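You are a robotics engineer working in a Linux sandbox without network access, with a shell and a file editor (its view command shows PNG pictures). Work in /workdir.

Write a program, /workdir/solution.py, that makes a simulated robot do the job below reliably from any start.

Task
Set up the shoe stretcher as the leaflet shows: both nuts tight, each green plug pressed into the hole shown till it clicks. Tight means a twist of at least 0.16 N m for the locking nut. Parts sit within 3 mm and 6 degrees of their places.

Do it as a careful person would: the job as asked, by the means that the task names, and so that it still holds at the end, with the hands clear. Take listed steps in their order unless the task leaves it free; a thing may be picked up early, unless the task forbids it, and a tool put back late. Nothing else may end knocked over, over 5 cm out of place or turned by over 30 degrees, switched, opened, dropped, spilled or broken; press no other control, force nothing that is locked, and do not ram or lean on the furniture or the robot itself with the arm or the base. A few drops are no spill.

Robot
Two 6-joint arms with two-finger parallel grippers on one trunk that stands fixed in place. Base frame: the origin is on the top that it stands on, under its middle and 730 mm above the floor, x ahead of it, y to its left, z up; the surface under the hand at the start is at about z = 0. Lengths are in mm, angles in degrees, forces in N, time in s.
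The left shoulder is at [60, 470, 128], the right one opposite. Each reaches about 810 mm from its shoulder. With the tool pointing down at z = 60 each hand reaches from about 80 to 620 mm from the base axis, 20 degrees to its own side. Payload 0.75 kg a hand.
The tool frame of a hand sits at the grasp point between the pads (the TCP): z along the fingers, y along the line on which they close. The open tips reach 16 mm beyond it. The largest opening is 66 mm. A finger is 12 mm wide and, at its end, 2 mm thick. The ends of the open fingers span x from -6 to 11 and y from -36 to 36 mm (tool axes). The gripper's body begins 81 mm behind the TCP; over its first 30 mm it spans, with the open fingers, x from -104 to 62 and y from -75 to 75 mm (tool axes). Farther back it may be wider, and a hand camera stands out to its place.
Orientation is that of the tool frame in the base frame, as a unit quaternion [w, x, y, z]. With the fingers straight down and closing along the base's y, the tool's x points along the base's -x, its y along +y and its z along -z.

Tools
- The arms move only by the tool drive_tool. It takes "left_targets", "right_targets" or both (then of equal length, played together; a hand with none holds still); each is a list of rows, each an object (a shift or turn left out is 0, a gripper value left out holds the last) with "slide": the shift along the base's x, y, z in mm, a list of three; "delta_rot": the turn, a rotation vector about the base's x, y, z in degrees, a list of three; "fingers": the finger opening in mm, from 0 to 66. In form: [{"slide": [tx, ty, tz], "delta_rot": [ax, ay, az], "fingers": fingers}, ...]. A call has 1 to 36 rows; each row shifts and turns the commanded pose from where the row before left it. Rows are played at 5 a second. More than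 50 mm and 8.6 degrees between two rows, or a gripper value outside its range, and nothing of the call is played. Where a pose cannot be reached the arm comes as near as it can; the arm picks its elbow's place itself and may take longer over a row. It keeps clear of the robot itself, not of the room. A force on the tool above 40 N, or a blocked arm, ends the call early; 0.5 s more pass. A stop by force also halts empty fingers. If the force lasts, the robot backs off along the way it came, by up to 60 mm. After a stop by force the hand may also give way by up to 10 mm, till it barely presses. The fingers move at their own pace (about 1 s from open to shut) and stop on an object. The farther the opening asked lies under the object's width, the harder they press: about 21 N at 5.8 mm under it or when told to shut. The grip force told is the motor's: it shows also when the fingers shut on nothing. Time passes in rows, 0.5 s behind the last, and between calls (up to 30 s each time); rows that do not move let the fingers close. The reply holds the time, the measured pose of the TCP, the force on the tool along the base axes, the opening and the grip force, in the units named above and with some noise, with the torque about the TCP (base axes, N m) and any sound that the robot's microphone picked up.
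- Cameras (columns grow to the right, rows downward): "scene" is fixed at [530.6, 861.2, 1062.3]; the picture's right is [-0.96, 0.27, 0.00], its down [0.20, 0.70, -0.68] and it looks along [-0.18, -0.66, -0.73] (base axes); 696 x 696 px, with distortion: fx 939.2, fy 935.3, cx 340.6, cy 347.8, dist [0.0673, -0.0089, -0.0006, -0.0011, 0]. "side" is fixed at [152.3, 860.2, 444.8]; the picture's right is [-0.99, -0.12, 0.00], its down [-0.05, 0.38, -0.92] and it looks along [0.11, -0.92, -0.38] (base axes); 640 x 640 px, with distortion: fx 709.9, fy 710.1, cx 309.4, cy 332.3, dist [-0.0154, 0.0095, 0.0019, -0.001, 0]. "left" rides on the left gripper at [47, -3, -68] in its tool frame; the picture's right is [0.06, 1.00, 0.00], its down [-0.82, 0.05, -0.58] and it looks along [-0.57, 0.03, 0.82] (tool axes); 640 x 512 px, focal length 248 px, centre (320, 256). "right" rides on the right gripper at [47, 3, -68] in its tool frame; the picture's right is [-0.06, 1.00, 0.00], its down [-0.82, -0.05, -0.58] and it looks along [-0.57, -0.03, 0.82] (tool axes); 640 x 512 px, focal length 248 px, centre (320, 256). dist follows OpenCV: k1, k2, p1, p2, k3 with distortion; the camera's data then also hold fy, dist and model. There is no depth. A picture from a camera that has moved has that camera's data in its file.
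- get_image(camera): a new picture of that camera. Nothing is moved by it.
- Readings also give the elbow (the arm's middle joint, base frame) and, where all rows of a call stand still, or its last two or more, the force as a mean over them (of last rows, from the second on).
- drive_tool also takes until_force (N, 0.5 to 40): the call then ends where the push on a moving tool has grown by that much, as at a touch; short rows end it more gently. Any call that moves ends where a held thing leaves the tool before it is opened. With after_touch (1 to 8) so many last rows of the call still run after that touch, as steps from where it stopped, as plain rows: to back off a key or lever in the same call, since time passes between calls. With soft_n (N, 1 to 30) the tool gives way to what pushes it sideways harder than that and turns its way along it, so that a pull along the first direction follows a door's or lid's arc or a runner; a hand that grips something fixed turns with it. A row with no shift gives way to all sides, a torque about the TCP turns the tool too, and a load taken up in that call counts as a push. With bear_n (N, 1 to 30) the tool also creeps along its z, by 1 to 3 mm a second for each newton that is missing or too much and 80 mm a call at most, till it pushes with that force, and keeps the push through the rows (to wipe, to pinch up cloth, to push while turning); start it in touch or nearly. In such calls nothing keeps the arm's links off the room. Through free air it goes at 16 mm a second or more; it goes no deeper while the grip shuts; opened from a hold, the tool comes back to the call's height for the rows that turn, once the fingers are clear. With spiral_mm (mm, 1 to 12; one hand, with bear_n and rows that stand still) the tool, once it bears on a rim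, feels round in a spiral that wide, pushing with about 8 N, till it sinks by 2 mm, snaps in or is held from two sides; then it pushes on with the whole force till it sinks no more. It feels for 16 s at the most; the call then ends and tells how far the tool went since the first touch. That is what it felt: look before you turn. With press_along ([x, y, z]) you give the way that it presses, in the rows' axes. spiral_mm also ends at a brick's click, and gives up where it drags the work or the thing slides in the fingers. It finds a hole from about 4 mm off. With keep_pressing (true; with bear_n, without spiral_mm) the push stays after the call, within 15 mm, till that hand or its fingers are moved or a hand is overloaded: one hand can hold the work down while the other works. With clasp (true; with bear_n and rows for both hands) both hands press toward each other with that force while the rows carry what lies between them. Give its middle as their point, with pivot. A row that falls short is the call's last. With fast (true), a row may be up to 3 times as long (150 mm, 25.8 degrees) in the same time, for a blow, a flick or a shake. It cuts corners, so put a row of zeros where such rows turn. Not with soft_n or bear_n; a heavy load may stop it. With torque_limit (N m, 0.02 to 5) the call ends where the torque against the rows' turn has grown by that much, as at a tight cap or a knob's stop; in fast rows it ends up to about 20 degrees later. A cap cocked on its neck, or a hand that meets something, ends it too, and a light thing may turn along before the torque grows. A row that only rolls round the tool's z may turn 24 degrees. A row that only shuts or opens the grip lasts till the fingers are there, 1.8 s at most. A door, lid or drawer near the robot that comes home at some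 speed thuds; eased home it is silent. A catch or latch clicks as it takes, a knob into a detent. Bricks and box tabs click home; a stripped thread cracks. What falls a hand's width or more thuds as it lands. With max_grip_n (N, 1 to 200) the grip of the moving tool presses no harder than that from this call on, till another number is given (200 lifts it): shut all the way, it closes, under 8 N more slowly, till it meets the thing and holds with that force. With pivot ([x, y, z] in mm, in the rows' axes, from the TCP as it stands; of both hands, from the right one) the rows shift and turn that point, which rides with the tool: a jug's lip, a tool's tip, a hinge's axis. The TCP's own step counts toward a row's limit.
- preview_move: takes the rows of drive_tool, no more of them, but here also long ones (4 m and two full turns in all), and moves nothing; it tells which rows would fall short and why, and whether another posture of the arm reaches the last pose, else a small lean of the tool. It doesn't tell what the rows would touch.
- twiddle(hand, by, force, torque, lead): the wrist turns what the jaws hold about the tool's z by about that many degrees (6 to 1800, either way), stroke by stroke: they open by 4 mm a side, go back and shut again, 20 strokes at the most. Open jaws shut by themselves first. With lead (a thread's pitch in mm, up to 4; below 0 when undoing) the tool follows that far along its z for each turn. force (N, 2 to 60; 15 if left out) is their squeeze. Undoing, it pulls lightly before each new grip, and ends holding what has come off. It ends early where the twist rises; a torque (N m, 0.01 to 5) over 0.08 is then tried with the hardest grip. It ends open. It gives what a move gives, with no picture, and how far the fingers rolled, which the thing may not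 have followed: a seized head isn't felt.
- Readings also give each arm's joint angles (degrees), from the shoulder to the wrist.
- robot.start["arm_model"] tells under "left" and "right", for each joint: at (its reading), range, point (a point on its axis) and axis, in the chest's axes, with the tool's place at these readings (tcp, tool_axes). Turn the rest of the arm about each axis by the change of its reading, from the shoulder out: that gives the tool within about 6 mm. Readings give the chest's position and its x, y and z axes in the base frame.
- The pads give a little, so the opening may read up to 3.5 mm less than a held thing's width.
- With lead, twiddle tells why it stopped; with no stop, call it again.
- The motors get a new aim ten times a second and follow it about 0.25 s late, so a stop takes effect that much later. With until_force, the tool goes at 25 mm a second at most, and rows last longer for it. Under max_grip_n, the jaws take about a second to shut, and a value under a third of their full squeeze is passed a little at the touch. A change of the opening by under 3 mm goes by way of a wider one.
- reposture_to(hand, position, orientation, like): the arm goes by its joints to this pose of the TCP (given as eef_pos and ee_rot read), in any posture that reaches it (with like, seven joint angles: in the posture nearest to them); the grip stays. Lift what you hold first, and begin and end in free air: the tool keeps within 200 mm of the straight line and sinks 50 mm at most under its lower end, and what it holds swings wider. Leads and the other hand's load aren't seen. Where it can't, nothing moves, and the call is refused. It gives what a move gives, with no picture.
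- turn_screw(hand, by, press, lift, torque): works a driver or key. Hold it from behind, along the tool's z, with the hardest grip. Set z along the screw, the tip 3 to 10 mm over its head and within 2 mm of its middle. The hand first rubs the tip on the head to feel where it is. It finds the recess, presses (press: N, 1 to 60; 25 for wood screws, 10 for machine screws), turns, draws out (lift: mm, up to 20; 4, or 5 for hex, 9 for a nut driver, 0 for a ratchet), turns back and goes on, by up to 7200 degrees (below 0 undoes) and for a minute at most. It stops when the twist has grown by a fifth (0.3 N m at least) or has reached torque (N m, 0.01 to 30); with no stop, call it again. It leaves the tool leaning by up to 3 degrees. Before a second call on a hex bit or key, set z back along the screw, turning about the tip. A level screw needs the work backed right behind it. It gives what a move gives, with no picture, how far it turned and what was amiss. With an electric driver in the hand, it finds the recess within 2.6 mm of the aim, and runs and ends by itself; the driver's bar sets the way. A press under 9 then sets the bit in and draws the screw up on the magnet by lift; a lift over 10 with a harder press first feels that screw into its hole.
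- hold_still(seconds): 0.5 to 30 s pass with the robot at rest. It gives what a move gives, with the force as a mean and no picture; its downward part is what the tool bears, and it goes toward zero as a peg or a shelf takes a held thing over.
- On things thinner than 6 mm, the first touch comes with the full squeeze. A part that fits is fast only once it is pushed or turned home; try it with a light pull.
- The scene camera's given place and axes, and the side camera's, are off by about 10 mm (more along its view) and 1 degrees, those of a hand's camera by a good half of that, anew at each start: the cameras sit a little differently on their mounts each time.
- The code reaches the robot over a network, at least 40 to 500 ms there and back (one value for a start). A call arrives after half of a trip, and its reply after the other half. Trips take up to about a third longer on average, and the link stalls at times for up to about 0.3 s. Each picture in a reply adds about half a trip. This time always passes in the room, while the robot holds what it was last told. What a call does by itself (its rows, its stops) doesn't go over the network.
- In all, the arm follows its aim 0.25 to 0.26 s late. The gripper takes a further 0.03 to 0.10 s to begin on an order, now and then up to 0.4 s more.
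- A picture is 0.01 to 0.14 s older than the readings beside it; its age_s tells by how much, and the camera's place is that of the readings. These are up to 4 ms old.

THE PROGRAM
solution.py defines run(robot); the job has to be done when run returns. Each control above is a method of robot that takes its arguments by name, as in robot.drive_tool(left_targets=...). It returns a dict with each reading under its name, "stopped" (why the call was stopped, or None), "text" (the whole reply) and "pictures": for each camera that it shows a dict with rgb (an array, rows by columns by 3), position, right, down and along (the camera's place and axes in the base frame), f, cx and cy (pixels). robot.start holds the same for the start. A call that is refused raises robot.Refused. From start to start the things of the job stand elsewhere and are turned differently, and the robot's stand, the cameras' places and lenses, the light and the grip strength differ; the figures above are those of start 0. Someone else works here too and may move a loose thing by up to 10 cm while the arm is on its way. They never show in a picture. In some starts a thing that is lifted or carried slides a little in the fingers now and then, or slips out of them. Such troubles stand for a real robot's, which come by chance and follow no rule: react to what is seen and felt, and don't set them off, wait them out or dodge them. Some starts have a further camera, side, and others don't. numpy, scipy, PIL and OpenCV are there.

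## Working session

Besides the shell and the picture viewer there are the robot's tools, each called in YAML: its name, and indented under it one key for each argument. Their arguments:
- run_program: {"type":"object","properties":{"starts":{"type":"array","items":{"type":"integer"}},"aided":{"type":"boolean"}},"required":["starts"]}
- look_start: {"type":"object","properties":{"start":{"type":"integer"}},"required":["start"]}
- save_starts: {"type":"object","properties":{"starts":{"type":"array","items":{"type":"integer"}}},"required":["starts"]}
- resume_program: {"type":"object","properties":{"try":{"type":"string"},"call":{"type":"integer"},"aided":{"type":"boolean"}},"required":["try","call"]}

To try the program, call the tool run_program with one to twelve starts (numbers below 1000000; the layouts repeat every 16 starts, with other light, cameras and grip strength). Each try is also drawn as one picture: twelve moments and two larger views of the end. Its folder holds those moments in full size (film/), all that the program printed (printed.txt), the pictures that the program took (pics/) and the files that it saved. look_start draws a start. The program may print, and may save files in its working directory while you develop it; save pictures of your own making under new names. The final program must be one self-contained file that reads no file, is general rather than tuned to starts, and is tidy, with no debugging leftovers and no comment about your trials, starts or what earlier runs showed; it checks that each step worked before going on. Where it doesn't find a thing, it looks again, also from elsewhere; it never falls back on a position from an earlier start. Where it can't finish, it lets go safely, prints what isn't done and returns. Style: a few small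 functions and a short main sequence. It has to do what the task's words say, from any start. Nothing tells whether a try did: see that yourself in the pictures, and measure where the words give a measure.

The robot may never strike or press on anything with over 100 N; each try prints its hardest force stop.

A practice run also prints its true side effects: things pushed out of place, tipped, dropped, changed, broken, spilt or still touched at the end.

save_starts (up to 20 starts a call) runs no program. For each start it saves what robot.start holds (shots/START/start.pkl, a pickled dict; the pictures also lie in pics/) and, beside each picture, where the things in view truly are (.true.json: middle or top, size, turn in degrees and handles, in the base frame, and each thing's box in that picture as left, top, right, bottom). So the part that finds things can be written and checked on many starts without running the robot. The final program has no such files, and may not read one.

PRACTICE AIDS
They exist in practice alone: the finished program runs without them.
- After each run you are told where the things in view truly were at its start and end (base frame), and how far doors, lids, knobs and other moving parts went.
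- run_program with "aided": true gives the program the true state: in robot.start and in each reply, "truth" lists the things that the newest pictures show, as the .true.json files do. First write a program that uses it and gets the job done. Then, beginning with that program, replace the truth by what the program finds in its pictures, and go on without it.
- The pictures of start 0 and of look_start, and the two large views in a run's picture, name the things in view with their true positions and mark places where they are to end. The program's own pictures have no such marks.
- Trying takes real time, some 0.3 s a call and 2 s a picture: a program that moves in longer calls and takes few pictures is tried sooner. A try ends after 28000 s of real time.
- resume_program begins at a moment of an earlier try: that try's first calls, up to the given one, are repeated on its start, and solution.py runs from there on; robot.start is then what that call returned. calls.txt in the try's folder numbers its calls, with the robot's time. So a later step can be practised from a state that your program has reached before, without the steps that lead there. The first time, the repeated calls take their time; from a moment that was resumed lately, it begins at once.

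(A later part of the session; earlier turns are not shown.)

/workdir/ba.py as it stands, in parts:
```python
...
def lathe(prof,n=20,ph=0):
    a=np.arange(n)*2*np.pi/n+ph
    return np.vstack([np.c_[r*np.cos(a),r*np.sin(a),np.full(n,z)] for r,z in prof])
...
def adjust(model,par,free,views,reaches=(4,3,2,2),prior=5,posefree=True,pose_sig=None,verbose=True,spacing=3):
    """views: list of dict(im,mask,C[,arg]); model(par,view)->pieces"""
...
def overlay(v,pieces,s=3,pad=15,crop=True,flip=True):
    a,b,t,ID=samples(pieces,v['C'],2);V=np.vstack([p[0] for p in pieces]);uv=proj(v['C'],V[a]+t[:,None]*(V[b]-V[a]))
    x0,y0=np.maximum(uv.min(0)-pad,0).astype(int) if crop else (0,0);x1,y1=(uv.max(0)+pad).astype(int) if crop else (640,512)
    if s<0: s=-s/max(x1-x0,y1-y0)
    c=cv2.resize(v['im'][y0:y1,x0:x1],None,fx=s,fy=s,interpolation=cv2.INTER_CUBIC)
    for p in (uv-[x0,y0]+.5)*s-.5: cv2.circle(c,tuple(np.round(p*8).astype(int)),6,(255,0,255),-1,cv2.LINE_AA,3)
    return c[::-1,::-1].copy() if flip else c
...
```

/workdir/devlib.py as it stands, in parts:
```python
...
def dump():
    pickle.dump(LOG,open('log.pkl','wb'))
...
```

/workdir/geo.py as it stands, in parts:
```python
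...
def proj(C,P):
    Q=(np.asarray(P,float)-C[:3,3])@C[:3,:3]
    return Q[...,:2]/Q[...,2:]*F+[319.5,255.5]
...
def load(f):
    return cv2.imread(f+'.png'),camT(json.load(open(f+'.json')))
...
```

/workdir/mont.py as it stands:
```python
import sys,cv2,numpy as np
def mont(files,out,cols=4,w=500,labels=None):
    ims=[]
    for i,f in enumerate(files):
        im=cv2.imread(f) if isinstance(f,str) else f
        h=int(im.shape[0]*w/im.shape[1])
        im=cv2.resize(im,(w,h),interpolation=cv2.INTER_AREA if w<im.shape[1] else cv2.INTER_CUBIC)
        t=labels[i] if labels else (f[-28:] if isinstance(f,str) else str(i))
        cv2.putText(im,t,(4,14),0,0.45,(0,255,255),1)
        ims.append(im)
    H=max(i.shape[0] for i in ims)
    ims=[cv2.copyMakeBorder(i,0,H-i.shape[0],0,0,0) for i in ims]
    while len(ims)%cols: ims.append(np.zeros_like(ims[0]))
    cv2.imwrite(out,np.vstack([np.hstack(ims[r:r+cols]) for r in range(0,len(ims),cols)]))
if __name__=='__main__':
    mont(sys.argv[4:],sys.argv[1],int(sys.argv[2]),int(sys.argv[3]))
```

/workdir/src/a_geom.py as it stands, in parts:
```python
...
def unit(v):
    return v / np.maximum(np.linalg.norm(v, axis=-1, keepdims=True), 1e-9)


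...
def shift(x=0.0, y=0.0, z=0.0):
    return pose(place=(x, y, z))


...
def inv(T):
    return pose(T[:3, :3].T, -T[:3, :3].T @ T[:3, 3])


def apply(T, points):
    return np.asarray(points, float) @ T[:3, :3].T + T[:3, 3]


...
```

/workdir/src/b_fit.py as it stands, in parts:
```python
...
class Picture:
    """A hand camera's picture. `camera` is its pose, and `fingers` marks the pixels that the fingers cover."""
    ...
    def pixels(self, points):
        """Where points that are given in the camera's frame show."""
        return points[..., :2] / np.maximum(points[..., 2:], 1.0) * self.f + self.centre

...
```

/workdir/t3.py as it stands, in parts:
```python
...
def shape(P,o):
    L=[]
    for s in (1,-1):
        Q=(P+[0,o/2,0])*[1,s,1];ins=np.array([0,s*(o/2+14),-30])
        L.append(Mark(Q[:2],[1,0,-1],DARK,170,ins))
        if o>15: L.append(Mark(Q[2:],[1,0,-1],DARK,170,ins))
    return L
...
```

run_program:
  starts: [20]
  aided: true

```text
start 20: the program ran to its end; ended at 153 s after 165 calls; force stops 0; side effects: none; picture: runs/009_start20/film.png
truly, at the start (base frame, mm): long pale toe block middle [380.0, 83.0, 38.0], turned -90.0 degrees; short pale toe block middle [390.0, 162.0, 38.0], turned -90.0 degrees; pale heel block middle [412.0, 250.0, 32.0], turned -90.0 degrees; long dark toe block middle [445.0, -282.0, 38.0], turned -86.0 degrees; short dark toe block middle [141.0, -245.0, 26.0], turned -154.0 degrees; dark heel block middle [412.0, -460.0, 32.0], turned -90.0 degrees; bunion plug middle [204.0, 145.0, 23.0], turned -4.0 degrees; bunion plug middle [144.0, 15.0, 11.0], turned -150.0 degrees; locking nut middle [248.0, 88.0, 20.0], turned 142.0 degrees; bunion plug middle [329.0, -383.0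, 23.0], turned -169.0 degrees; bunion plug middle [280.0, -318.0, 23.0], turned 3.0 degrees; locking nut middle [271.0, -452.0, 20.0], turned 28.0 degrees; shoe stretcher bed middle [350.0, -105.0, 53.0], turned -90.0 degrees; cream work board middle [350.0, -105.0, 12.0], turned -90.0 degrees; shoe stretcher leaflet middle [636.0, -75.0, 133.0], turned -90.0 degrees
truly, at the end (base frame, mm): long pale toe block middle [380.0, 83.0, 38.0], turned -90.0 degrees; short pale toe block middle [390.0, 162.0, 38.0], turned -90.0 degrees; pale heel block middle [412.0, 250.0, 32.0], turned -90.0 degrees; long dark toe block middle [445.0, -282.0, 38.0], turned -86.0 degrees; short dark toe block middle [141.0, -245.0, 26.0], turned -154.0 degrees; dark heel block middle [412.0, -460.0, 32.0], turned -90.0 degrees; bunion plug middle [204.0, 145.0, 23.0], turned -4.0 degrees; bunion plug middle [144.0, 15.0, 11.0], turned -150.0 degrees; locking nut middle [248.0, 88.0, 20.0], turned 142.0 degrees; bunion plug middle [329.0, -383.0, 23.0], turned -169.0 degrees; bunion plug middle [280.0, -318.0, 23.0], turned 3.0 degrees; locking nut middle [271.0, -452.0, 20.0], turned 28.0 degrees; shoe stretcher bed middle [350.0, -105.0, 53.0], turned -90.0 degrees; cream work board middle [350.0, -105.0, 12.0], turned -90.0 degrees; shoe stretcher leaflet middle [636.0, -75.0, 133.0], turned -90.0 degrees
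```

```bash
cd /workdir && cat runs/009_start20/log.txt
```

```text
0 
  x [ 0.   0.   0.   0.  -0.1] 
  y [ 0.   0.1  0.   0.  -0.1] 
  z [-0.1 -0.2 -0.1 -0.1 -0.1]
y.3 
  x [-0.1  0.1  0.   0.   0.   0.   0.   0.2 -0.1 -0.1  0.   0.1  0.   0.1] 
  y [ 0.1 -0.3 -0.2  0.2 -0.   0.2 -0.3  1.4 -0.3  0.1  0.2  0.  -0.2 -0.3] 
  z [-0.1  0.  -0.1  0.2 -0.1 -0.5  0.  -0.1 -0.1  0.1 -0.1 -0.2  0.  -0.2]
y1 
  x [ 0.2  0.1  0.  -0.3  0.1  0.  -0.1  0.   0.  -0.1] 
  y [ 0.  -0.9 -0.6  1.   0.5 -0.8  0.3 -0.7 -0.7  1. ] 
  z [ 0.2  0.  -0.1  0.1 -0.2 -0.1  0.   0.   0.1 -0.2]
y3 
  x [-0.1 -0.2  0.2 -0.4  0.1 -0.3 -0.1  0. ] 
  y [ 0.  -0.6  0.7  0.6 -0.4 -0.7  0.1  0.4] 
  z [ 0.2 -0.1  0.2 -0.3  0.   0.   0.  -0.2]
y10 
  x [-0.4  0.3  0.7  0.3 -0.2  0.3] 
  y [ 0.3  0.3  0.4  0.  -0.9  0.7] 
  z [ 1.1 -1.   0.1 -0.1  1.   0.8]
y-10x.3 
  x [ 0.2  0.2  0.6  0.3 -0.5  0.4  0.4  0. ] 
  y [ 2.  -0.   0.4  0.1 -0.   0.2 -0.6 -0.6] 
  z [-1.  -1.1  0.1 -0.4 -1.7 -0.5 -0.4 -1.2]
y-3,0,0 
  x [-0.2 -0.1  0.2  0.3 -0.4  0.   0.2  0.4] 
  y [-0.3  0.2  0.1 -0.2  0.1 -0.5  1.3  0. ] 
  z [-1.1 -0.7 -0.6  0.1 -0.5  0.   0.2  0.3]
z+- 
  x [ 0.2 -0.1 -1.2  0.  -0.5 -0.2  0.2  0.3] 
  y [-0.8 -0.1  0.2  0.  -0.1 -0.5  0.   0.3] 
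  z [-2.  -0.2 -0.9  0.3 -0.6  0.6  0.2  1. ]
x.3 
  x [ 0.4 -0.2 -0.3  0.  -0.2 -0.2  0.3 -0.1 -0.3 -0.3  0.  -0.3 -0.3 -0.2 -0.1  0.3 -0.2  0.6 -0.2 -0.2] 
  y [-0.1  0.   0.1  0.3  0.   0.  -0.5  0.   0.   0.1  0.   0.1 -0.1  0.   0.2  0.   0.   0.2  0.   0. ] 
  z [1.3 0.3 0.2 0.3 0.2 0.2 1.3 0.3 0.2 0.  1.2 0.1 0.1 0.1 0.6 0.8 0.1 0.6 0.  0.1]
x1 
  x [ 0.3 -1.2 -0.6  0.4  0.1  0.9 -0.4  0.3 -0.2  0.4] 
  y [ 0.   0.   0.   0.2 -0.2  0.4 -0.2  0.1  0.4 -0.9] 
  z [ 0.2  0.4  0.1 -0.2 -0.2  0.5 -0.3 -0.4  0.6 -0.7]
x-.5 
  x [ 0.5  0.6  0.5  0.5  0.4  0.5  0.4 -0.1 -0.5  0.4 -0.7  0.4  0.4 -0.2  0.   0.3  0.1 -0.3  0.4 -0.2] 
  y [ 0.   0.   0.   0.   0.  -0.1  0.   0.2 -0.3  0.  -0.2  0.  -0.1  0.   0.   0.  -0.3  0.   0.   0. ] 
  z [ 0.   0.1 -0.1  0.  -0.1  0.  -0.1 -0.9 -1.2 -0.1 -2.4 -0.1  0.  -1.6 -0.9 -0.3 -0.2 -0.2  0.1 -0.4]
z-1 
  x [-0.1 -0.2  0.  -0.1 -0.4  0.2  0.1 -0.1 -0.6  0.  -0.8  0.4  0.2  0.  -0.1  0.5  0.2  0.  -0.1  0.6] 
  y [ 0.   0.   0.   0.1 -0.3  0.   0.1  0.   0.   0.1 -0.3  0.1  0.1  0.   0.1  0.1  0.  -0.1  0.   0.2] 
  z [ 1.  -0.7  1.   0.4 -1.   0.8  0.3  1.1 -1.3  0.7 -1.2  0.4  0.8  1.   0.2  0.8  1.1  0.   0.   0.6]
z-3 
  x [-0.8 -0.4 -0.4 -0.6  0.7  0.3 -0.1  0.4] 
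  y [-0.1 -0.2 -0.1 -0.1  0.2  0.2 -0.1  0. ] 
  z [-0.1 -0.3  0.3 -0.2  1.9  1.7  0.   1.3]
z1 
  x [-0.6 -0.2 -0.4 -0.5 -1.1  0.1  0.   0.7 -0.1 -0.2  0.  -0.3  0.1  0.2  0.2 -0.5  0.   0.3] 
  y [-0.1 -0.1  0.1 -0.1 -0.1  0.  -0.1  0.2  0.   0.   0.   0.   0.1 -0.1  0.1  0.  -0.2  0. ] 
  z [-1.9 -1.4 -0.8 -0.9 -0.8 -0.8 -0.4  1.1 -0.8  0.2 -0.8 -0.4 -0.3  1.2 -0.3 -0.7 -0.9  0.4]
```

```bash
cd /workdir
cat >> dv.py <<'EOF'
def views(run,s):
    out=[]
    for v in pickle.load(open(f'/workdir/runs/{run:03d}_start{s}/log.pkl','rb')):
        if 'rgb' not in v: continue
        p=Picture(dict(rgb=v['rgb'],f=247.7,cx=320,cy=256));p.camera=v['camera'];p.fingers=np.unpackbits(v['fingers']).reshape(512,640);v['pic']=p;out.append(v)
    return out
def crop(p,centre,r,w=400,gamma=.8):
    c=apply(inv(p.camera),centre);uv=p.pixels(c);k=r/c[2]*p.f;s=w/(2*k)
    M=np.array([[s,0,w/2-s*uv[0]],[0,s,w/2-s*uv[1]]]);im=(255*np.clip(p.rgb[...,::-1]/255,0,1)**gamma).astype('u1')
    return cv2.warpAffine(im,M,(w,w),flags=cv2.INTER_CUBIC)[::-1,::-1].copy()
EOF
cat > t11.py <<'EOF'
from dv import *
ims=[]
for s,tags in ((1,('long dark toe block','dark heel block')),(2,('short pale toe block',))):
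  for v in views(8,s):
    if v['tag'] in tags: ims.append(crop(v['pic'],v['part'][:3,3],85 if 'toe' in v['tag'] else 50,330))
mont(ims,'tmp/m.png',6,330)
ims=[]
for s in (1,2):
  for v in views(8,s):
    if 'nut' in v['tag'] or 'plug' in v['tag']: ims.append(crop(v['pic'],v['part'][:3,3],22,260,.55))
mont(ims,'tmp/m2.png',6,260)
EOF
python3 t11.py
```

```text
(no output)
```

View /workdir/tmp/m.png

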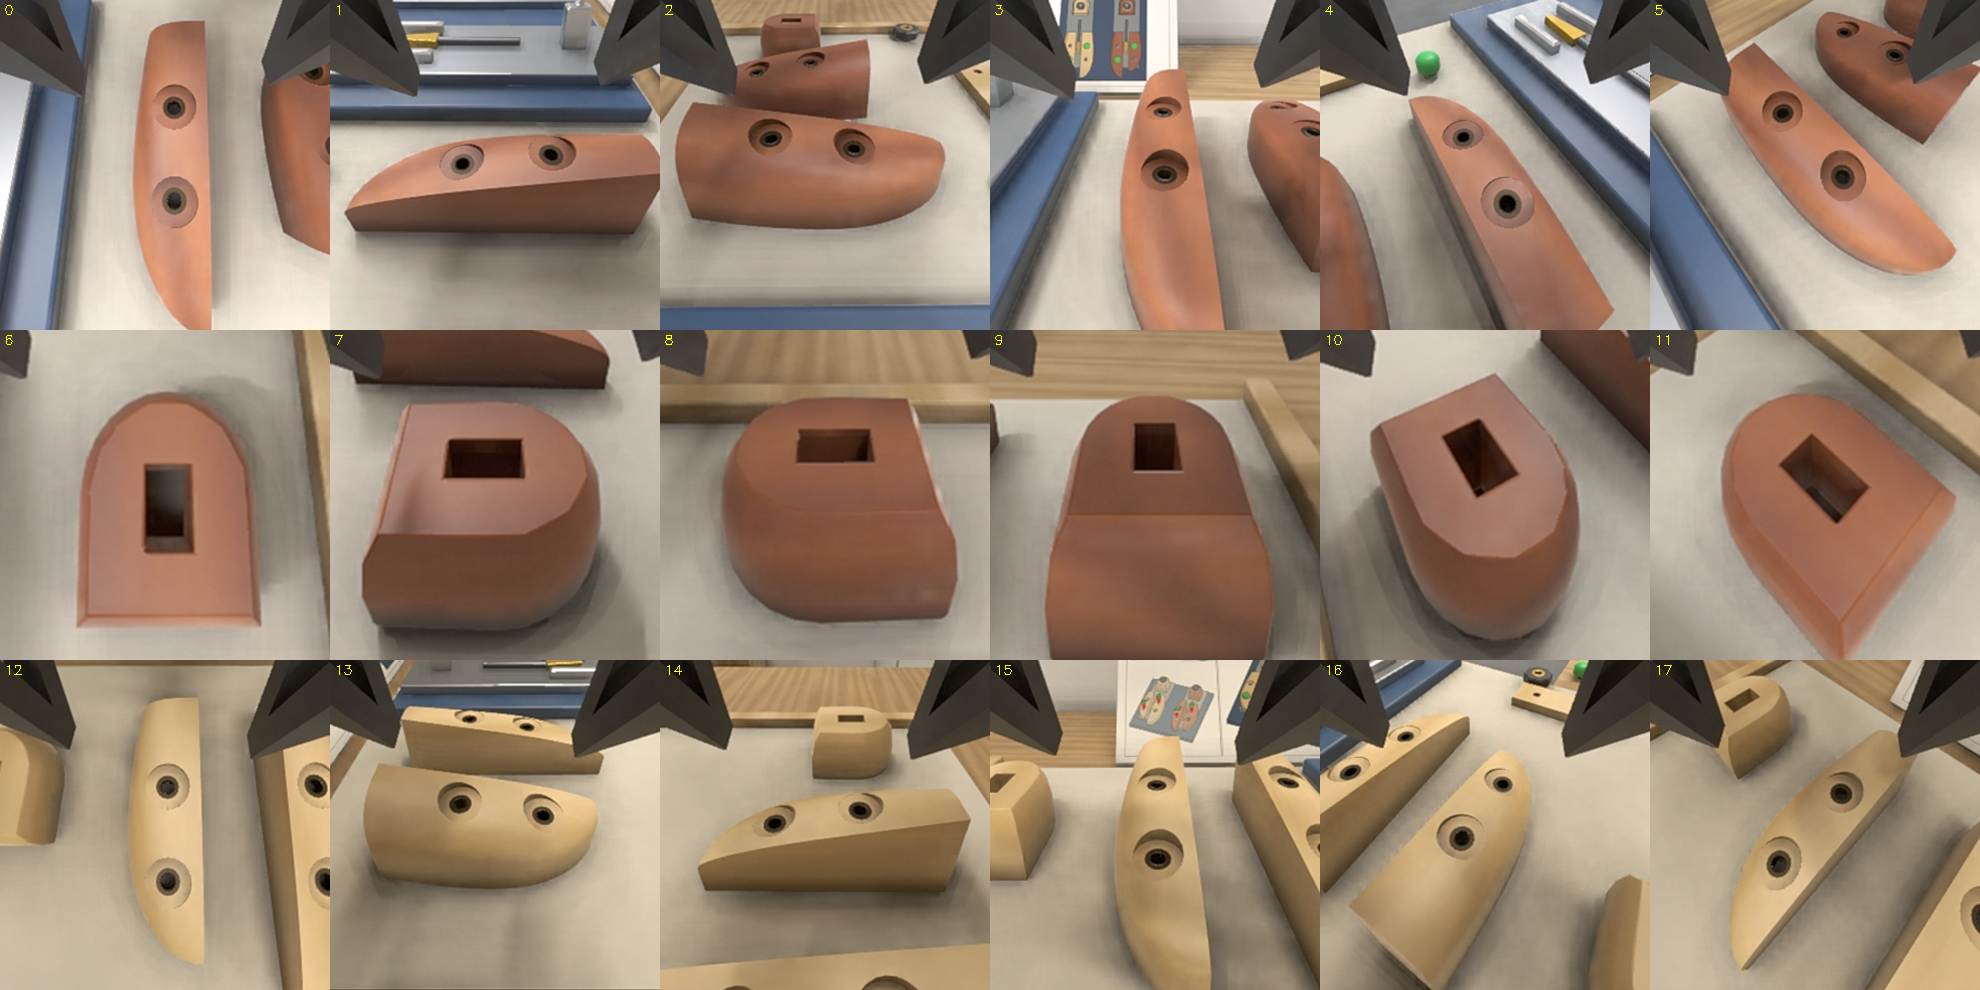

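View /workdir/tmp/m2.png

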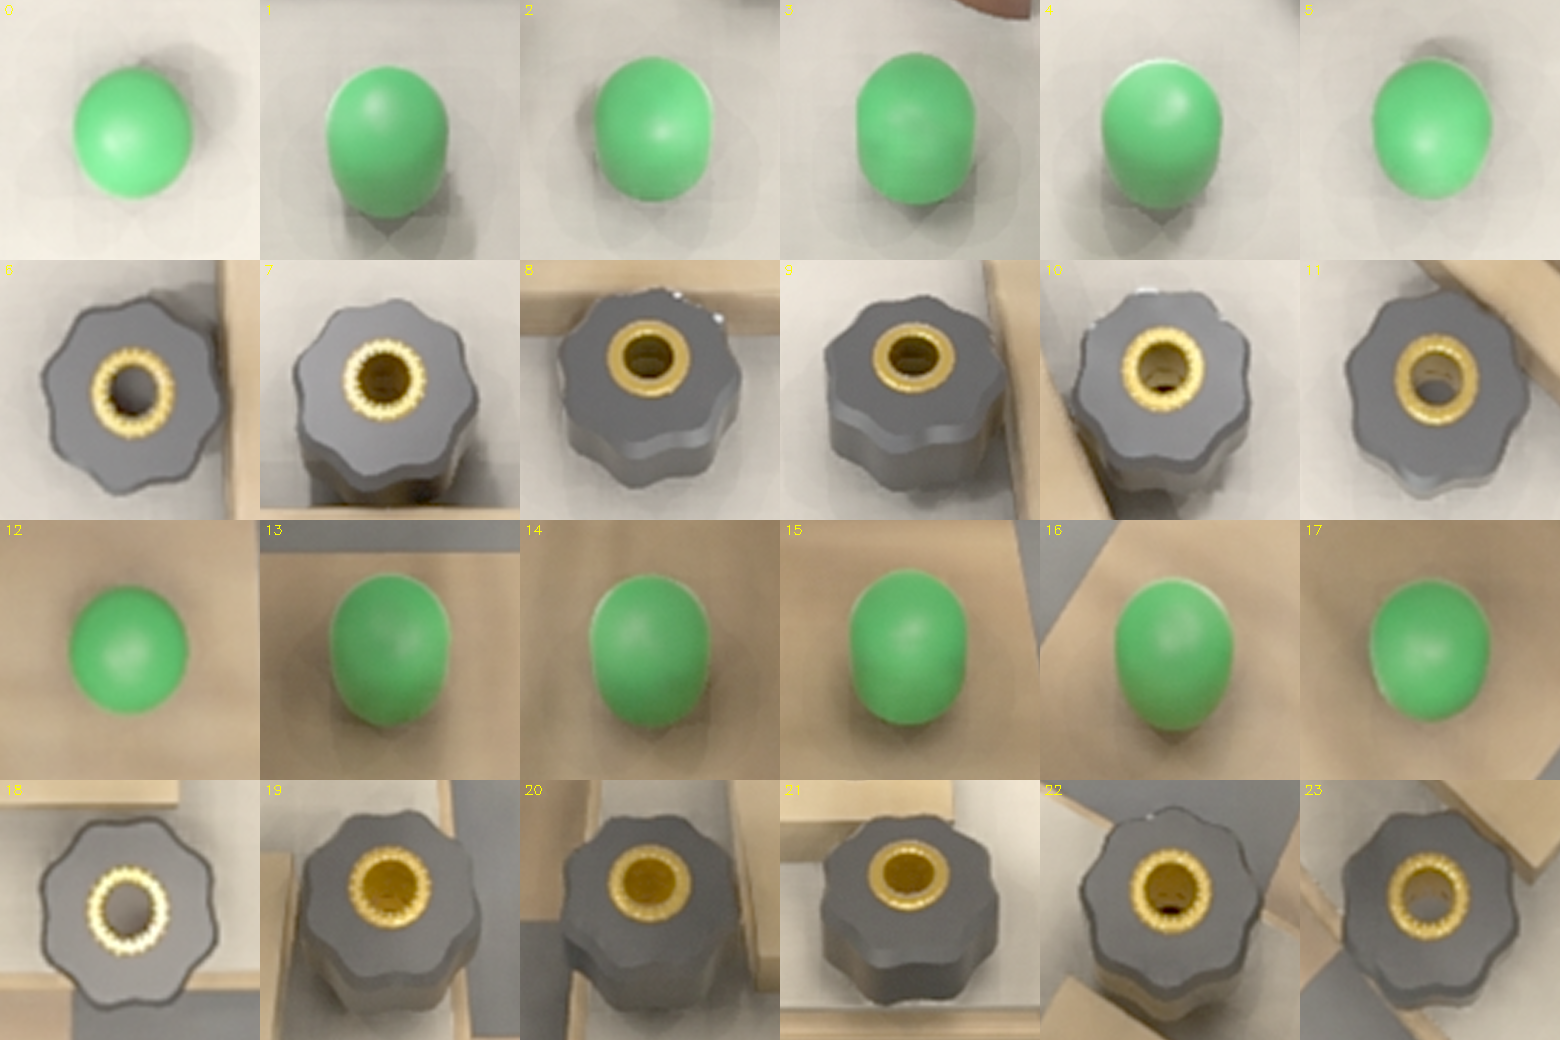

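```bash
cd /workdir && cat > t12.py <<'EOF'
from dv import *
import ba
def bav(v,**k):
    return dict(im=np.ascontiguousarray(v['rgb'][...,::-1]),mask=v['pic'].fingers>0,C=inv(v['part']@shift(z=-k['h']/2))@v['camera'],tag=v['tag'],**k)
V=[]
for s in (1,2,18,9):
    for i,v in enumerate(views(8,s)):
        if 'toe' in v['tag']:
            V.append(bav(v,h=52,L=140 if 'long' in v['tag'] else 120,m=1 if v['tag'] in('long dark toe block','short pale toe block') else -1,s=s))
S=[0,.12,.25,.4,.55,.7,.82,.92,.97,1.]
par={}
for i,(w,h) in enumerate(zip([26,30,33,36,37,35,30,22,15,8],[52,51,49,46,42,37,31,23,17,12])): par[f'w{i}']=w;par[f'h{i}']=h
par.update(b0=92,a1=30,a2=55,b2=93,a3=78,b3=77,a4=93,b4=55,b5=25,a6=94,ins=18.5,rr=5,hy=15)
for L,(a,b,za,zb) in ((140,(20,-20,44,37)),(120,(20,-20,44,35))): par.update({f'xa{L}':a,f'xb{L}':b,f'za{L}':za,f'zb{L}':zb})
def model(p,v):
    g=type('g',(),p);L=v['L']
    sec=np.array([(0,0),(0,g.b0),(g.a1,100),(g.a2,g.b2),(g.a3,g.b3),(g.a4,g.b4),(100,g.b5),(g.a6,0)])/100
    P=np.array([(L/2-L*s,v['m']*(a*p[f'w{i}']-g.ins),b*p[f'h{i}']) for i,s in enumerate(S) for a,b in sec])
    out=[(P,'solid')]
    for k in 'ab':
        c=np.array([p[f'x{k}{L}'],v['m']*(g.hy-g.ins),p[f'z{k}{L}']])
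        if unit(v['C0'][:3,3]-c)[2]>.72: out.append((ba.lathe([(g.rr,0)],12)+c,('line',Z,True)))
    return out
for v in V: v['C0']=v['C'].copy()
if __name__=='__main__':
    free=[k for k in par if k!='ins']
    ba.adjust(model,par,free,V,(9,7,5,4,3,2,2),prior=4,pose_sig=[.5,.5,.5,.12,.12,.12],spacing=4)
    pickle.dump((par,[v['C'] for v in V]),open('tmp/toe.pkl','wb'))
    mont([ba.overlay(v,model(par,v),-480) for v in V[0:5]+V[6:7]+V[18:20]],'tmp/m.png',4,480)
EOF
time python3 t12.py
```

```text
Traceback (most recent call last):
  File "/workdir/t12.py", line 27, in <module>
    ba.adjust(model,par,free,V,(9,7,5,4,3,2,2),prior=4,pose_sig=[.5,.5,.5,.12,.12,.12],spacing=4)
    ~~~~~~~~~^^^^^^^^^^^^^^^^^^^^^^^^^^^^^^^^^^^^^^^^^^^^^^^^^^^^^^^^^^^^^^^^^^^^^^^^^^^^^^^^^^^^
  File "/workdir/ba.py", line 72, in adjust
    st=lambda p:np.vstack([q[0] for q in model(p,v)]);V=st(par);r=resid(m,V,v['C']);rs.append(r)
                                                                  ~~~~~^^^^^^^^^^^^
  File "/workdir/ba.py", line 62, in resid
    def resid(m,V,C): return ((proj(C,V[m['a']]+m['t'][:,None]*(V[m['b']]-V[m['a']]))-m['q'])*m['n']).sum(1)
                                      ~^^^^^^^^
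IndexError: index 92 is out of bounds for axis 0 with size 92

real	0m4.936s
user	0m3.141s
sys	0m1.755s
```

View /workdir/tmp/m.png

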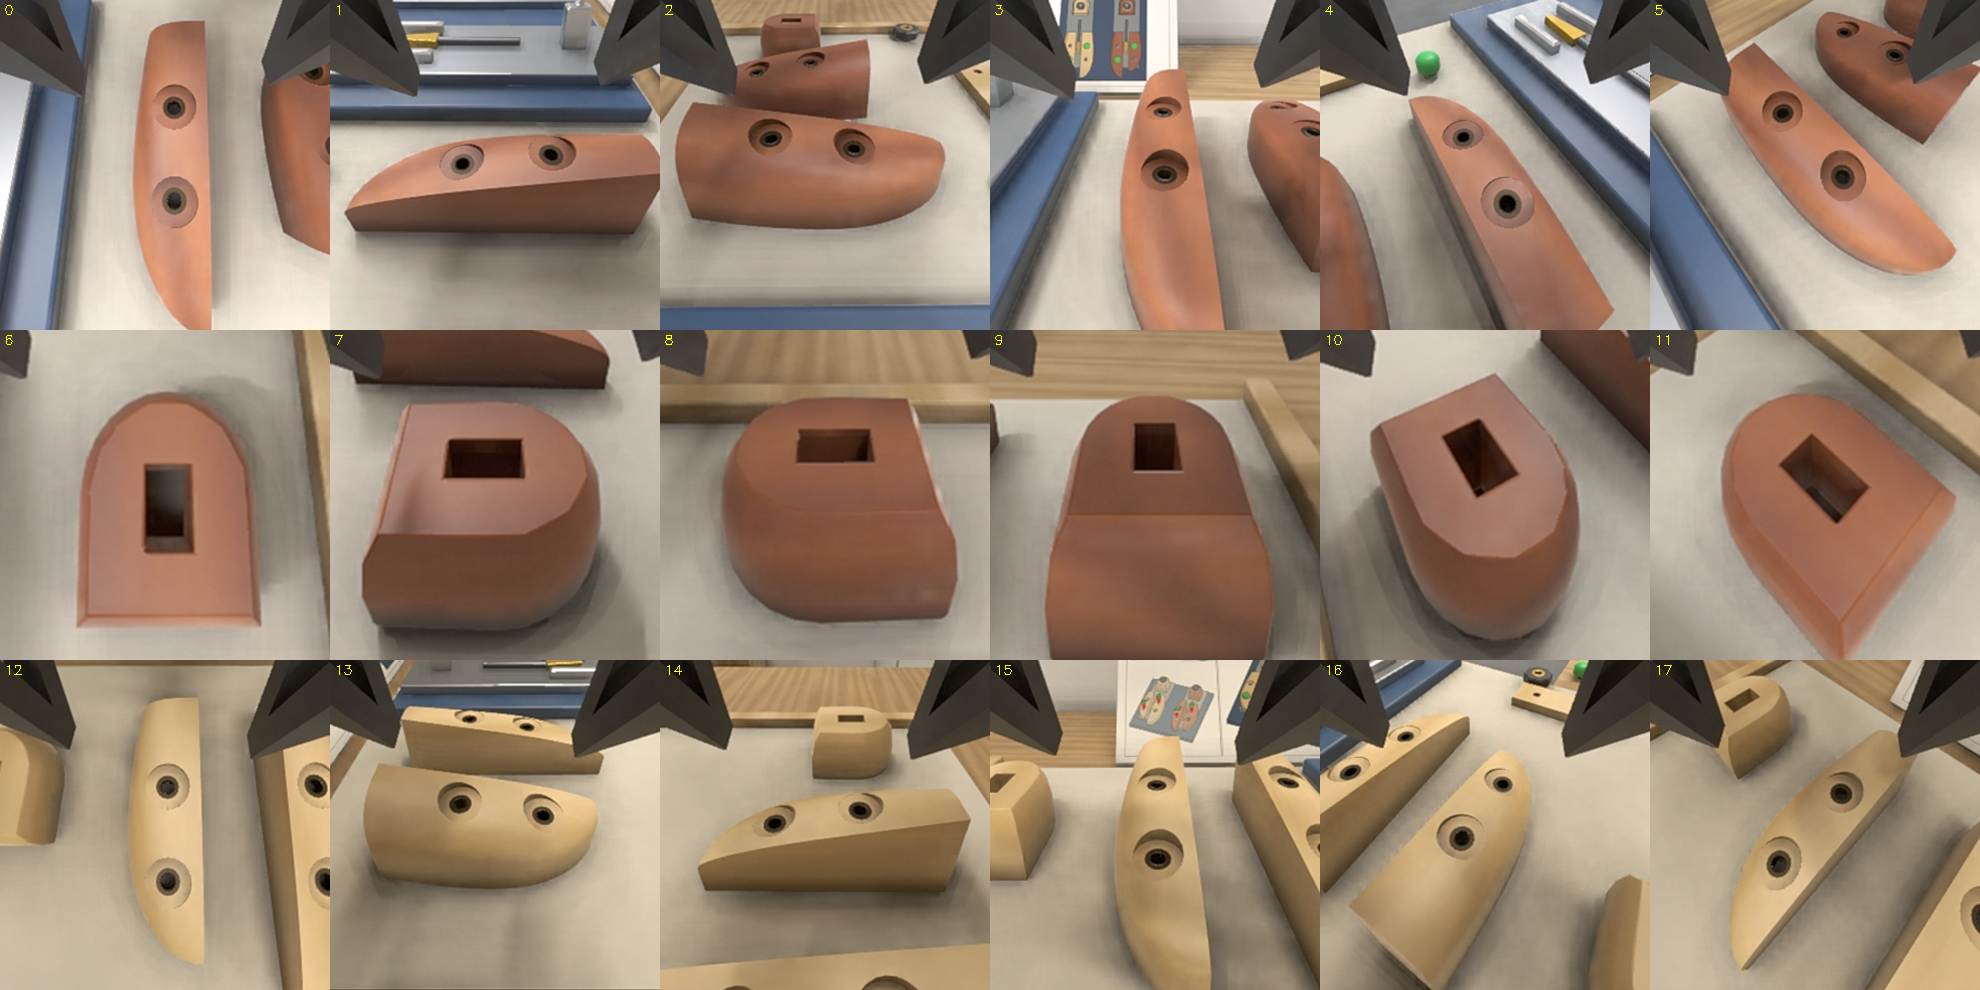

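```bash
cd /workdir && sed -i "s/if unit(v\['C0'\]\[:3,3\]-c)\[2\]>.72/if unit(v['C0'][:3,3]-[20 if k=='a' else -20,0,40])[2]>.72/" t12.py && cat > t13.py <<'EOF'
from t12 import *
import geo
for L in (140,120):
  for k,x0 in (('a',22),('b',-18)):
    A=np.zeros((3,3));b=np.zeros(3);R=[]
    for v in V:
        if v['L']!=L: continue
        g=cv2.GaussianBlur(v['im'][...,2],(0,0),1);uv=geo.proj(v['C'],[x0,-3*v['m'],40])
        n,l,st,c=cv2.connectedComponentsWithStats((g<70).astype('u1'));ok=(st[:,4]>30)&(st[:,4]<900)
        if not ok.any(): continue
        c=c[ok];d=np.linalg.norm(c-uv,axis=1)
        if d.min()>25: continue
        r=unit(v['C'][:3,:3]@np.r_[(c[d.argmin()]-[319.5,255.5])/247.7,1])*[1,v['m'],1];o=v['C'][:3,3]*[1,v['m'],1];R.append((o,r))
    w=np.ones(len(R))
    for it in range(6):
        A=sum(wi*(np.eye(3)-np.outer(r,r)) for wi,(o,r) in zip(w,R));b=sum(wi*(np.eye(3)-np.outer(r,r))@o for wi,(o,r) in zip(w,R));p=np.linalg.solve(A,b)
        e=np.array([np.linalg.norm(np.cross(p-o,r)) for o,r in R]);w=1/(1+e**2)
    print(L,k,p,len(R),np.median(e))
EOF
python3 t13.py
```

```text
140 a [27.18 -4.38 40.33] 24 0.5592860629733041
140 b [-15.16  -4.28  32.75] 24 0.48956385736426977
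120 a [17.32 -2.17 38.86] 24 0.6969490128733624
120 b [-24.23  -2.44  31.23] 23 1.3927098359644758
```

```bash
cd /workdir && sed -i "s/((140,(20,-20,44,37)),(120,(20,-20,44,35)))/((140,(27,-15,41,33.5)),(120,(17,-24.5,39.5,32)))/; s/v\['m'\]\*(g.hy-g.ins)/v['m']*(p[f'hy{L}']-g.ins)/; s/hy=15/hy140=14.2,hy120=16.2/; s/rr=5/rr=5.5/" t12.py && time python3 t12.py
```

```text
{'w0': 31.1, 'h0': 51.7, 'w1': 33.8, 'h1': 49.0, 'w2': 36.2, 'h2': 44.7, 'w3': 37.7, 'h3': 41.6, 'w4': 38.1, 'h4': 38.7, 'w5': 35.6, 'h5': 34.3, 'w6': 30.4, 'h6': 30.0, 'w7': 22.4, 'h7': 25.6, 'w8': 14.3, 'h8': 22.6, 'w9': 6.8, 'h9': 17.6, 'b0': 99.8, 'a1': 32.2, 'a2': 65.1, 'b2': 95.3, 'a3': 86.7, 'b3': 82.8, 'a4': 96.2, 'b4': 65.7, 'b5': 28.9, 'a6': 98.9, 'rr': 5.7, 'hy140': 16.0, 'hy120': 16.1, 'xa140': 26.9, 'xb140': -15.1, 'za140': 40.6, 'zb140': 33.0, 'xa120': 17.0, 'xb120': -25.0, 'za120': 39.3, 'zb120': 29.9} med [0.18 0.15 0.22 0.2  0.26 0.17 0.11 0.17 0.22 0.3  0.3  0.13 0.15 0.15 0.18 0.19 0.16 0.12 0.11 0.16 0.15 0.2  0.1  0.1  0.14 0.13 0.16 0.16 0.23 0.1  0.15 0.12 0.15 0.19 0.12 0.1  0.16 0.19 0.18
 0.16 0.17 0.13 0.26 0.16 0.1  0.27 0.11 0.13]
real	0m28.377s
user	0m25.707s
sys	0m2.606s
```

View /workdir/tmp/m.png

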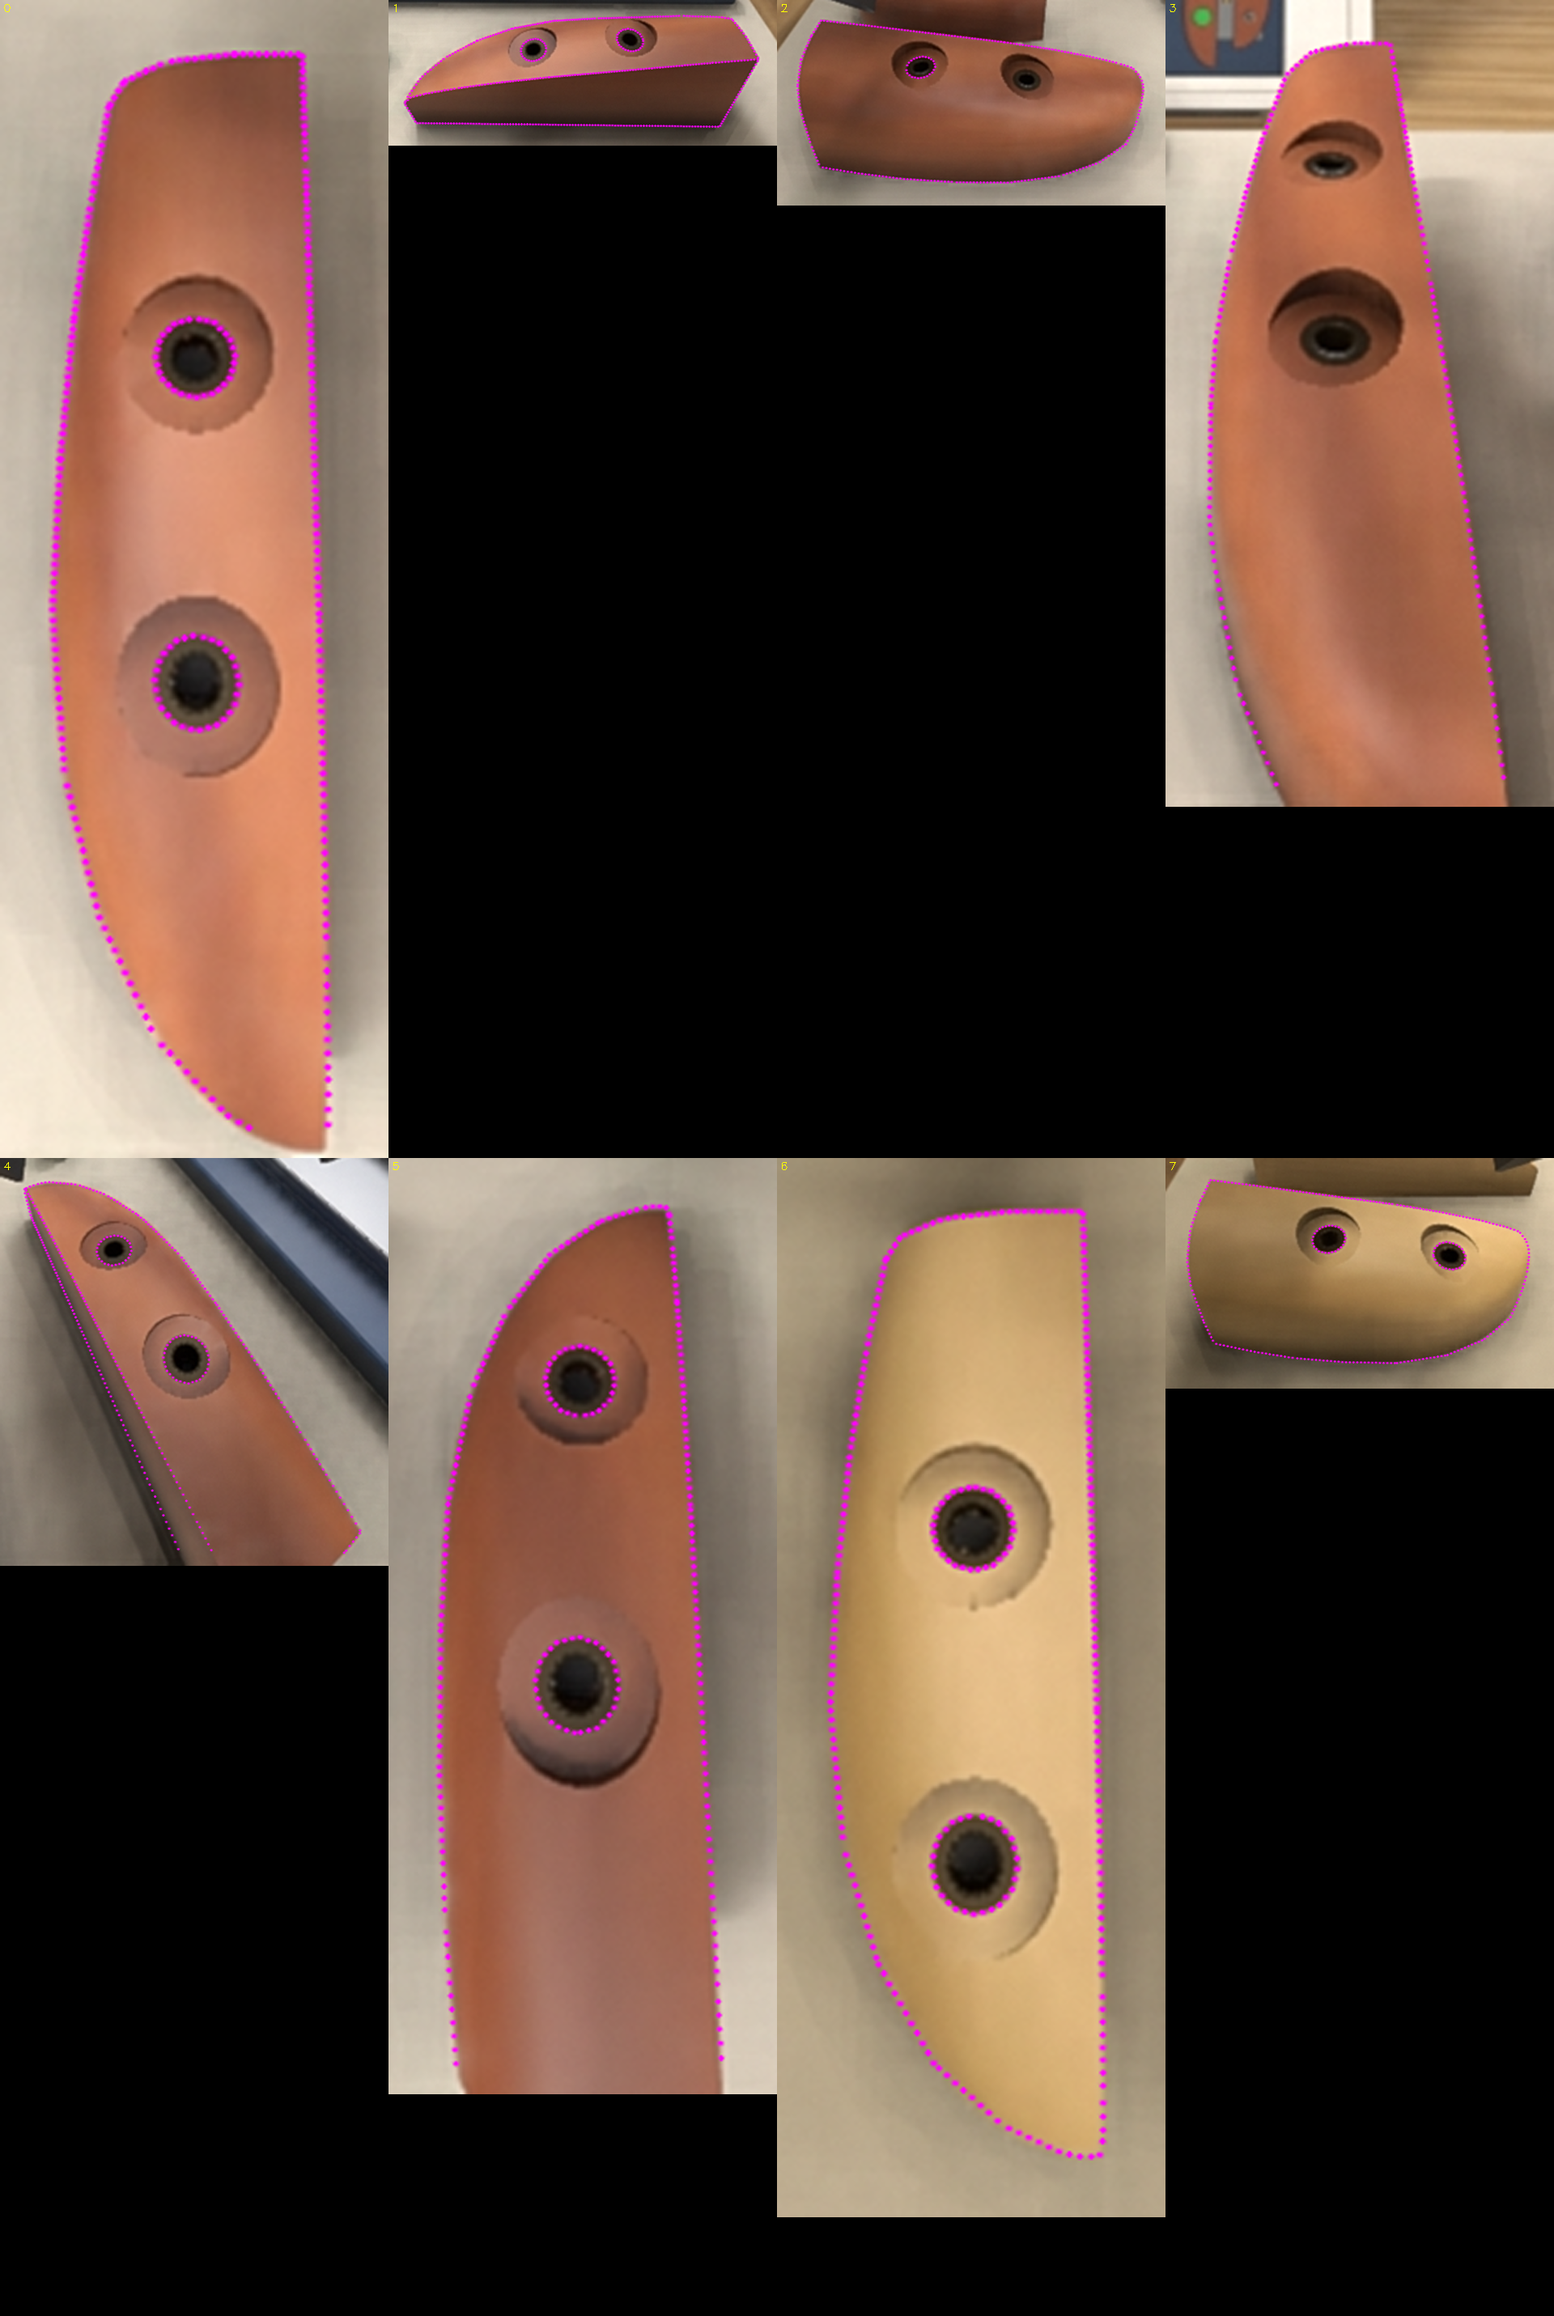

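```bash
cd /workdir
cat > t14.py <<'EOF'
from dv import *
import ba
def bav(v,**k):
    return dict(im=np.ascontiguousarray(v['rgb'][...,::-1]),mask=v['pic'].fingers>0,C=inv(v['part']@shift(z=-k['h']/2))@v['camera'],tag=v['tag'],**k)
A=[(s,v) for s in (1,2,18,9) for v in views(8,s)]
def sq(im,w=300):
    h,k=im.shape[:2];m=max(h,k);return cv2.resize(cv2.copyMakeBorder(im,0,m-h,0,m-k,cv2.BORDER_CONSTANT),(w,w))
V=[bav(v,h=40) for s,v in A if 'heel' in v['tag']]
ZS=[0,6,14,22,30,40]
par={}
for i,(w,a,b) in enumerate(zip([23,25.5,26,25,23,19],[-29,-31.5,-32,-31,-29,-26],[29,31.5,32,31,29,26])): par[f'w{i}']=w;par[f'a{i}']=a;par[f'b{i}']=b
par.update(e=100,hx=0,hl=11.5,hw=7,top=40)
def heel(p,v):
    g=type('g',(),p);P=[]
    for i,z in enumerate(ZS):
        w,a,b=p[f'w{i}'],p[f'a{i}'],p[f'b{i}'];z=g.top if i==5 else z;r=w*g.e/100
        P+=[(a,w,z),(a,-w,z)]+[(b-r+r*np.cos(t),w*np.sin(t),z) for t in np.radians(np.linspace(-90,90,9))]
    return [(np.array(P),'solid'),(np.array([(g.hx+a*g.hl,b*g.hw,g.top) for a,b in ((1,1),(1,-1),(-1,-1),(-1,1))]),('line',Z,True))]
ba.adjust(heel,par,list(par),V,(9,7,5,4,3,2,2),prior=4,pose_sig=[.5,.5,.5,.12,.12,.12],spacing=3)
ims=[sq(ba.overlay(v,heel(par,v),-300)) for v in V[:5]]
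V=[bav(v,h=22) for s,v in A if 'plug' in v['tag'] and s!=9]
par=dict(r0=9.5,z0=7,r1=10,z1=9,z2=15,r3=9,z3=18,r4=6.5,z4=20.5,r5=3,z5=21.8)
def plug(p,v):
    g=type('g',(),p);return [(ba.lathe([(g.r0,g.z0),(g.r1,g.z1),(g.r1,g.z2),(g.r3,g.z3),(g.r4,g.z4),(g.r5,g.z5)]),'sil')]
ba.adjust(plug,par,list(par),V,(5,4,3,2,2),prior=2,pose_sig=[.6,.6,.5,.1,.1,.1],spacing=2)
ims+=[sq(ba.overlay(v,plug(par,v),-300)) for v in V[1:4]]
V=[bav(v,h=16) for s,v in A if 'nut' in v['tag']]
par=dict(r=14.5,z0=3,z1=14.5,rt=13.5,zt=16,ro=6.5,ri=4,zr=16)
def nut(p,v):
    g=type('g',(),p);return [(ba.lathe([(g.r,g.z0),(g.r,g.z1),(g.rt,g.zt)],24),'sil'),(ba.lathe([(g.ro,g.zr)]),('line',Z,True)),(ba.lathe([(g.ri,g.zr)]),('line',Z,True))]
ba.adjust(nut,par,list(par),V,(4,4,3,3),prior=2,pose_sig=[.6,.6,.5,.1,.1,.1],spacing=2)
ims+=[sq(ba.overlay(v,nut(par,v),-300)) for v in V[2:4]]
mont(ims,'tmp/m.png',5,300)
EOF
python3 t14.py
```

```text
{'w0': 25.7, 'a0': -31.3, 'b0': 31.2, 'w1': 25.3, 'a1': -32.4, 'b1': 32.6, 'w2': 25.8, 'a2': -31.5, 'b2': 32.6, 'w3': 24.6, 'a3': -32.8, 'b3': 31.0, 'w4': 24.1, 'a4': -31.0, 'b4': 30.0, 'w5': 20.5, 'a5': -26.6, 'b5': 24.9, 'e': 108.2, 'hx': -2.5, 'hl': 10.6, 'hw': 6.3, 'top': 38.9} med [0.4  0.28 0.36 0.38 0.33 0.33 0.29 0.29 0.29 0.47 0.34 0.28 0.29 0.36 0.34 0.32 0.3  0.24 0.43 0.27 0.23 0.36 0.33 0.41]
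{'r0': 9.8, 'z0': 6.6, 'r1': 9.9, 'z1': 8.8, 'z2': 15.4, 'r3': 9.1, 'z3': 17.3, 'r4': 7.0, 'z4': 20.2, 'r5': 3.0, 'z5': 21.8} med [0.08 0.38 0.14 0.11 0.15 0.1  0.11 0.14 0.16 0.09 0.1  0.1  0.06 0.12 0.13 0.11 0.15 0.15]
{'r': 14.7, 'z0': 5.2, 'z1': 13.7, 'rt': 13.9, 'zt': 14.9, 'ro': 6.5, 'ri': 4.4, 'zr': 15.6} med [0.35 1.01 0.57 0.57 0.28 0.35 0.53 0.48 0.35 0.41 0.51 0.38 0.55 0.35 0.42 0.38 0.31 0.28 0.66 0.67 0.45 0.41 0.6  0.39]
```

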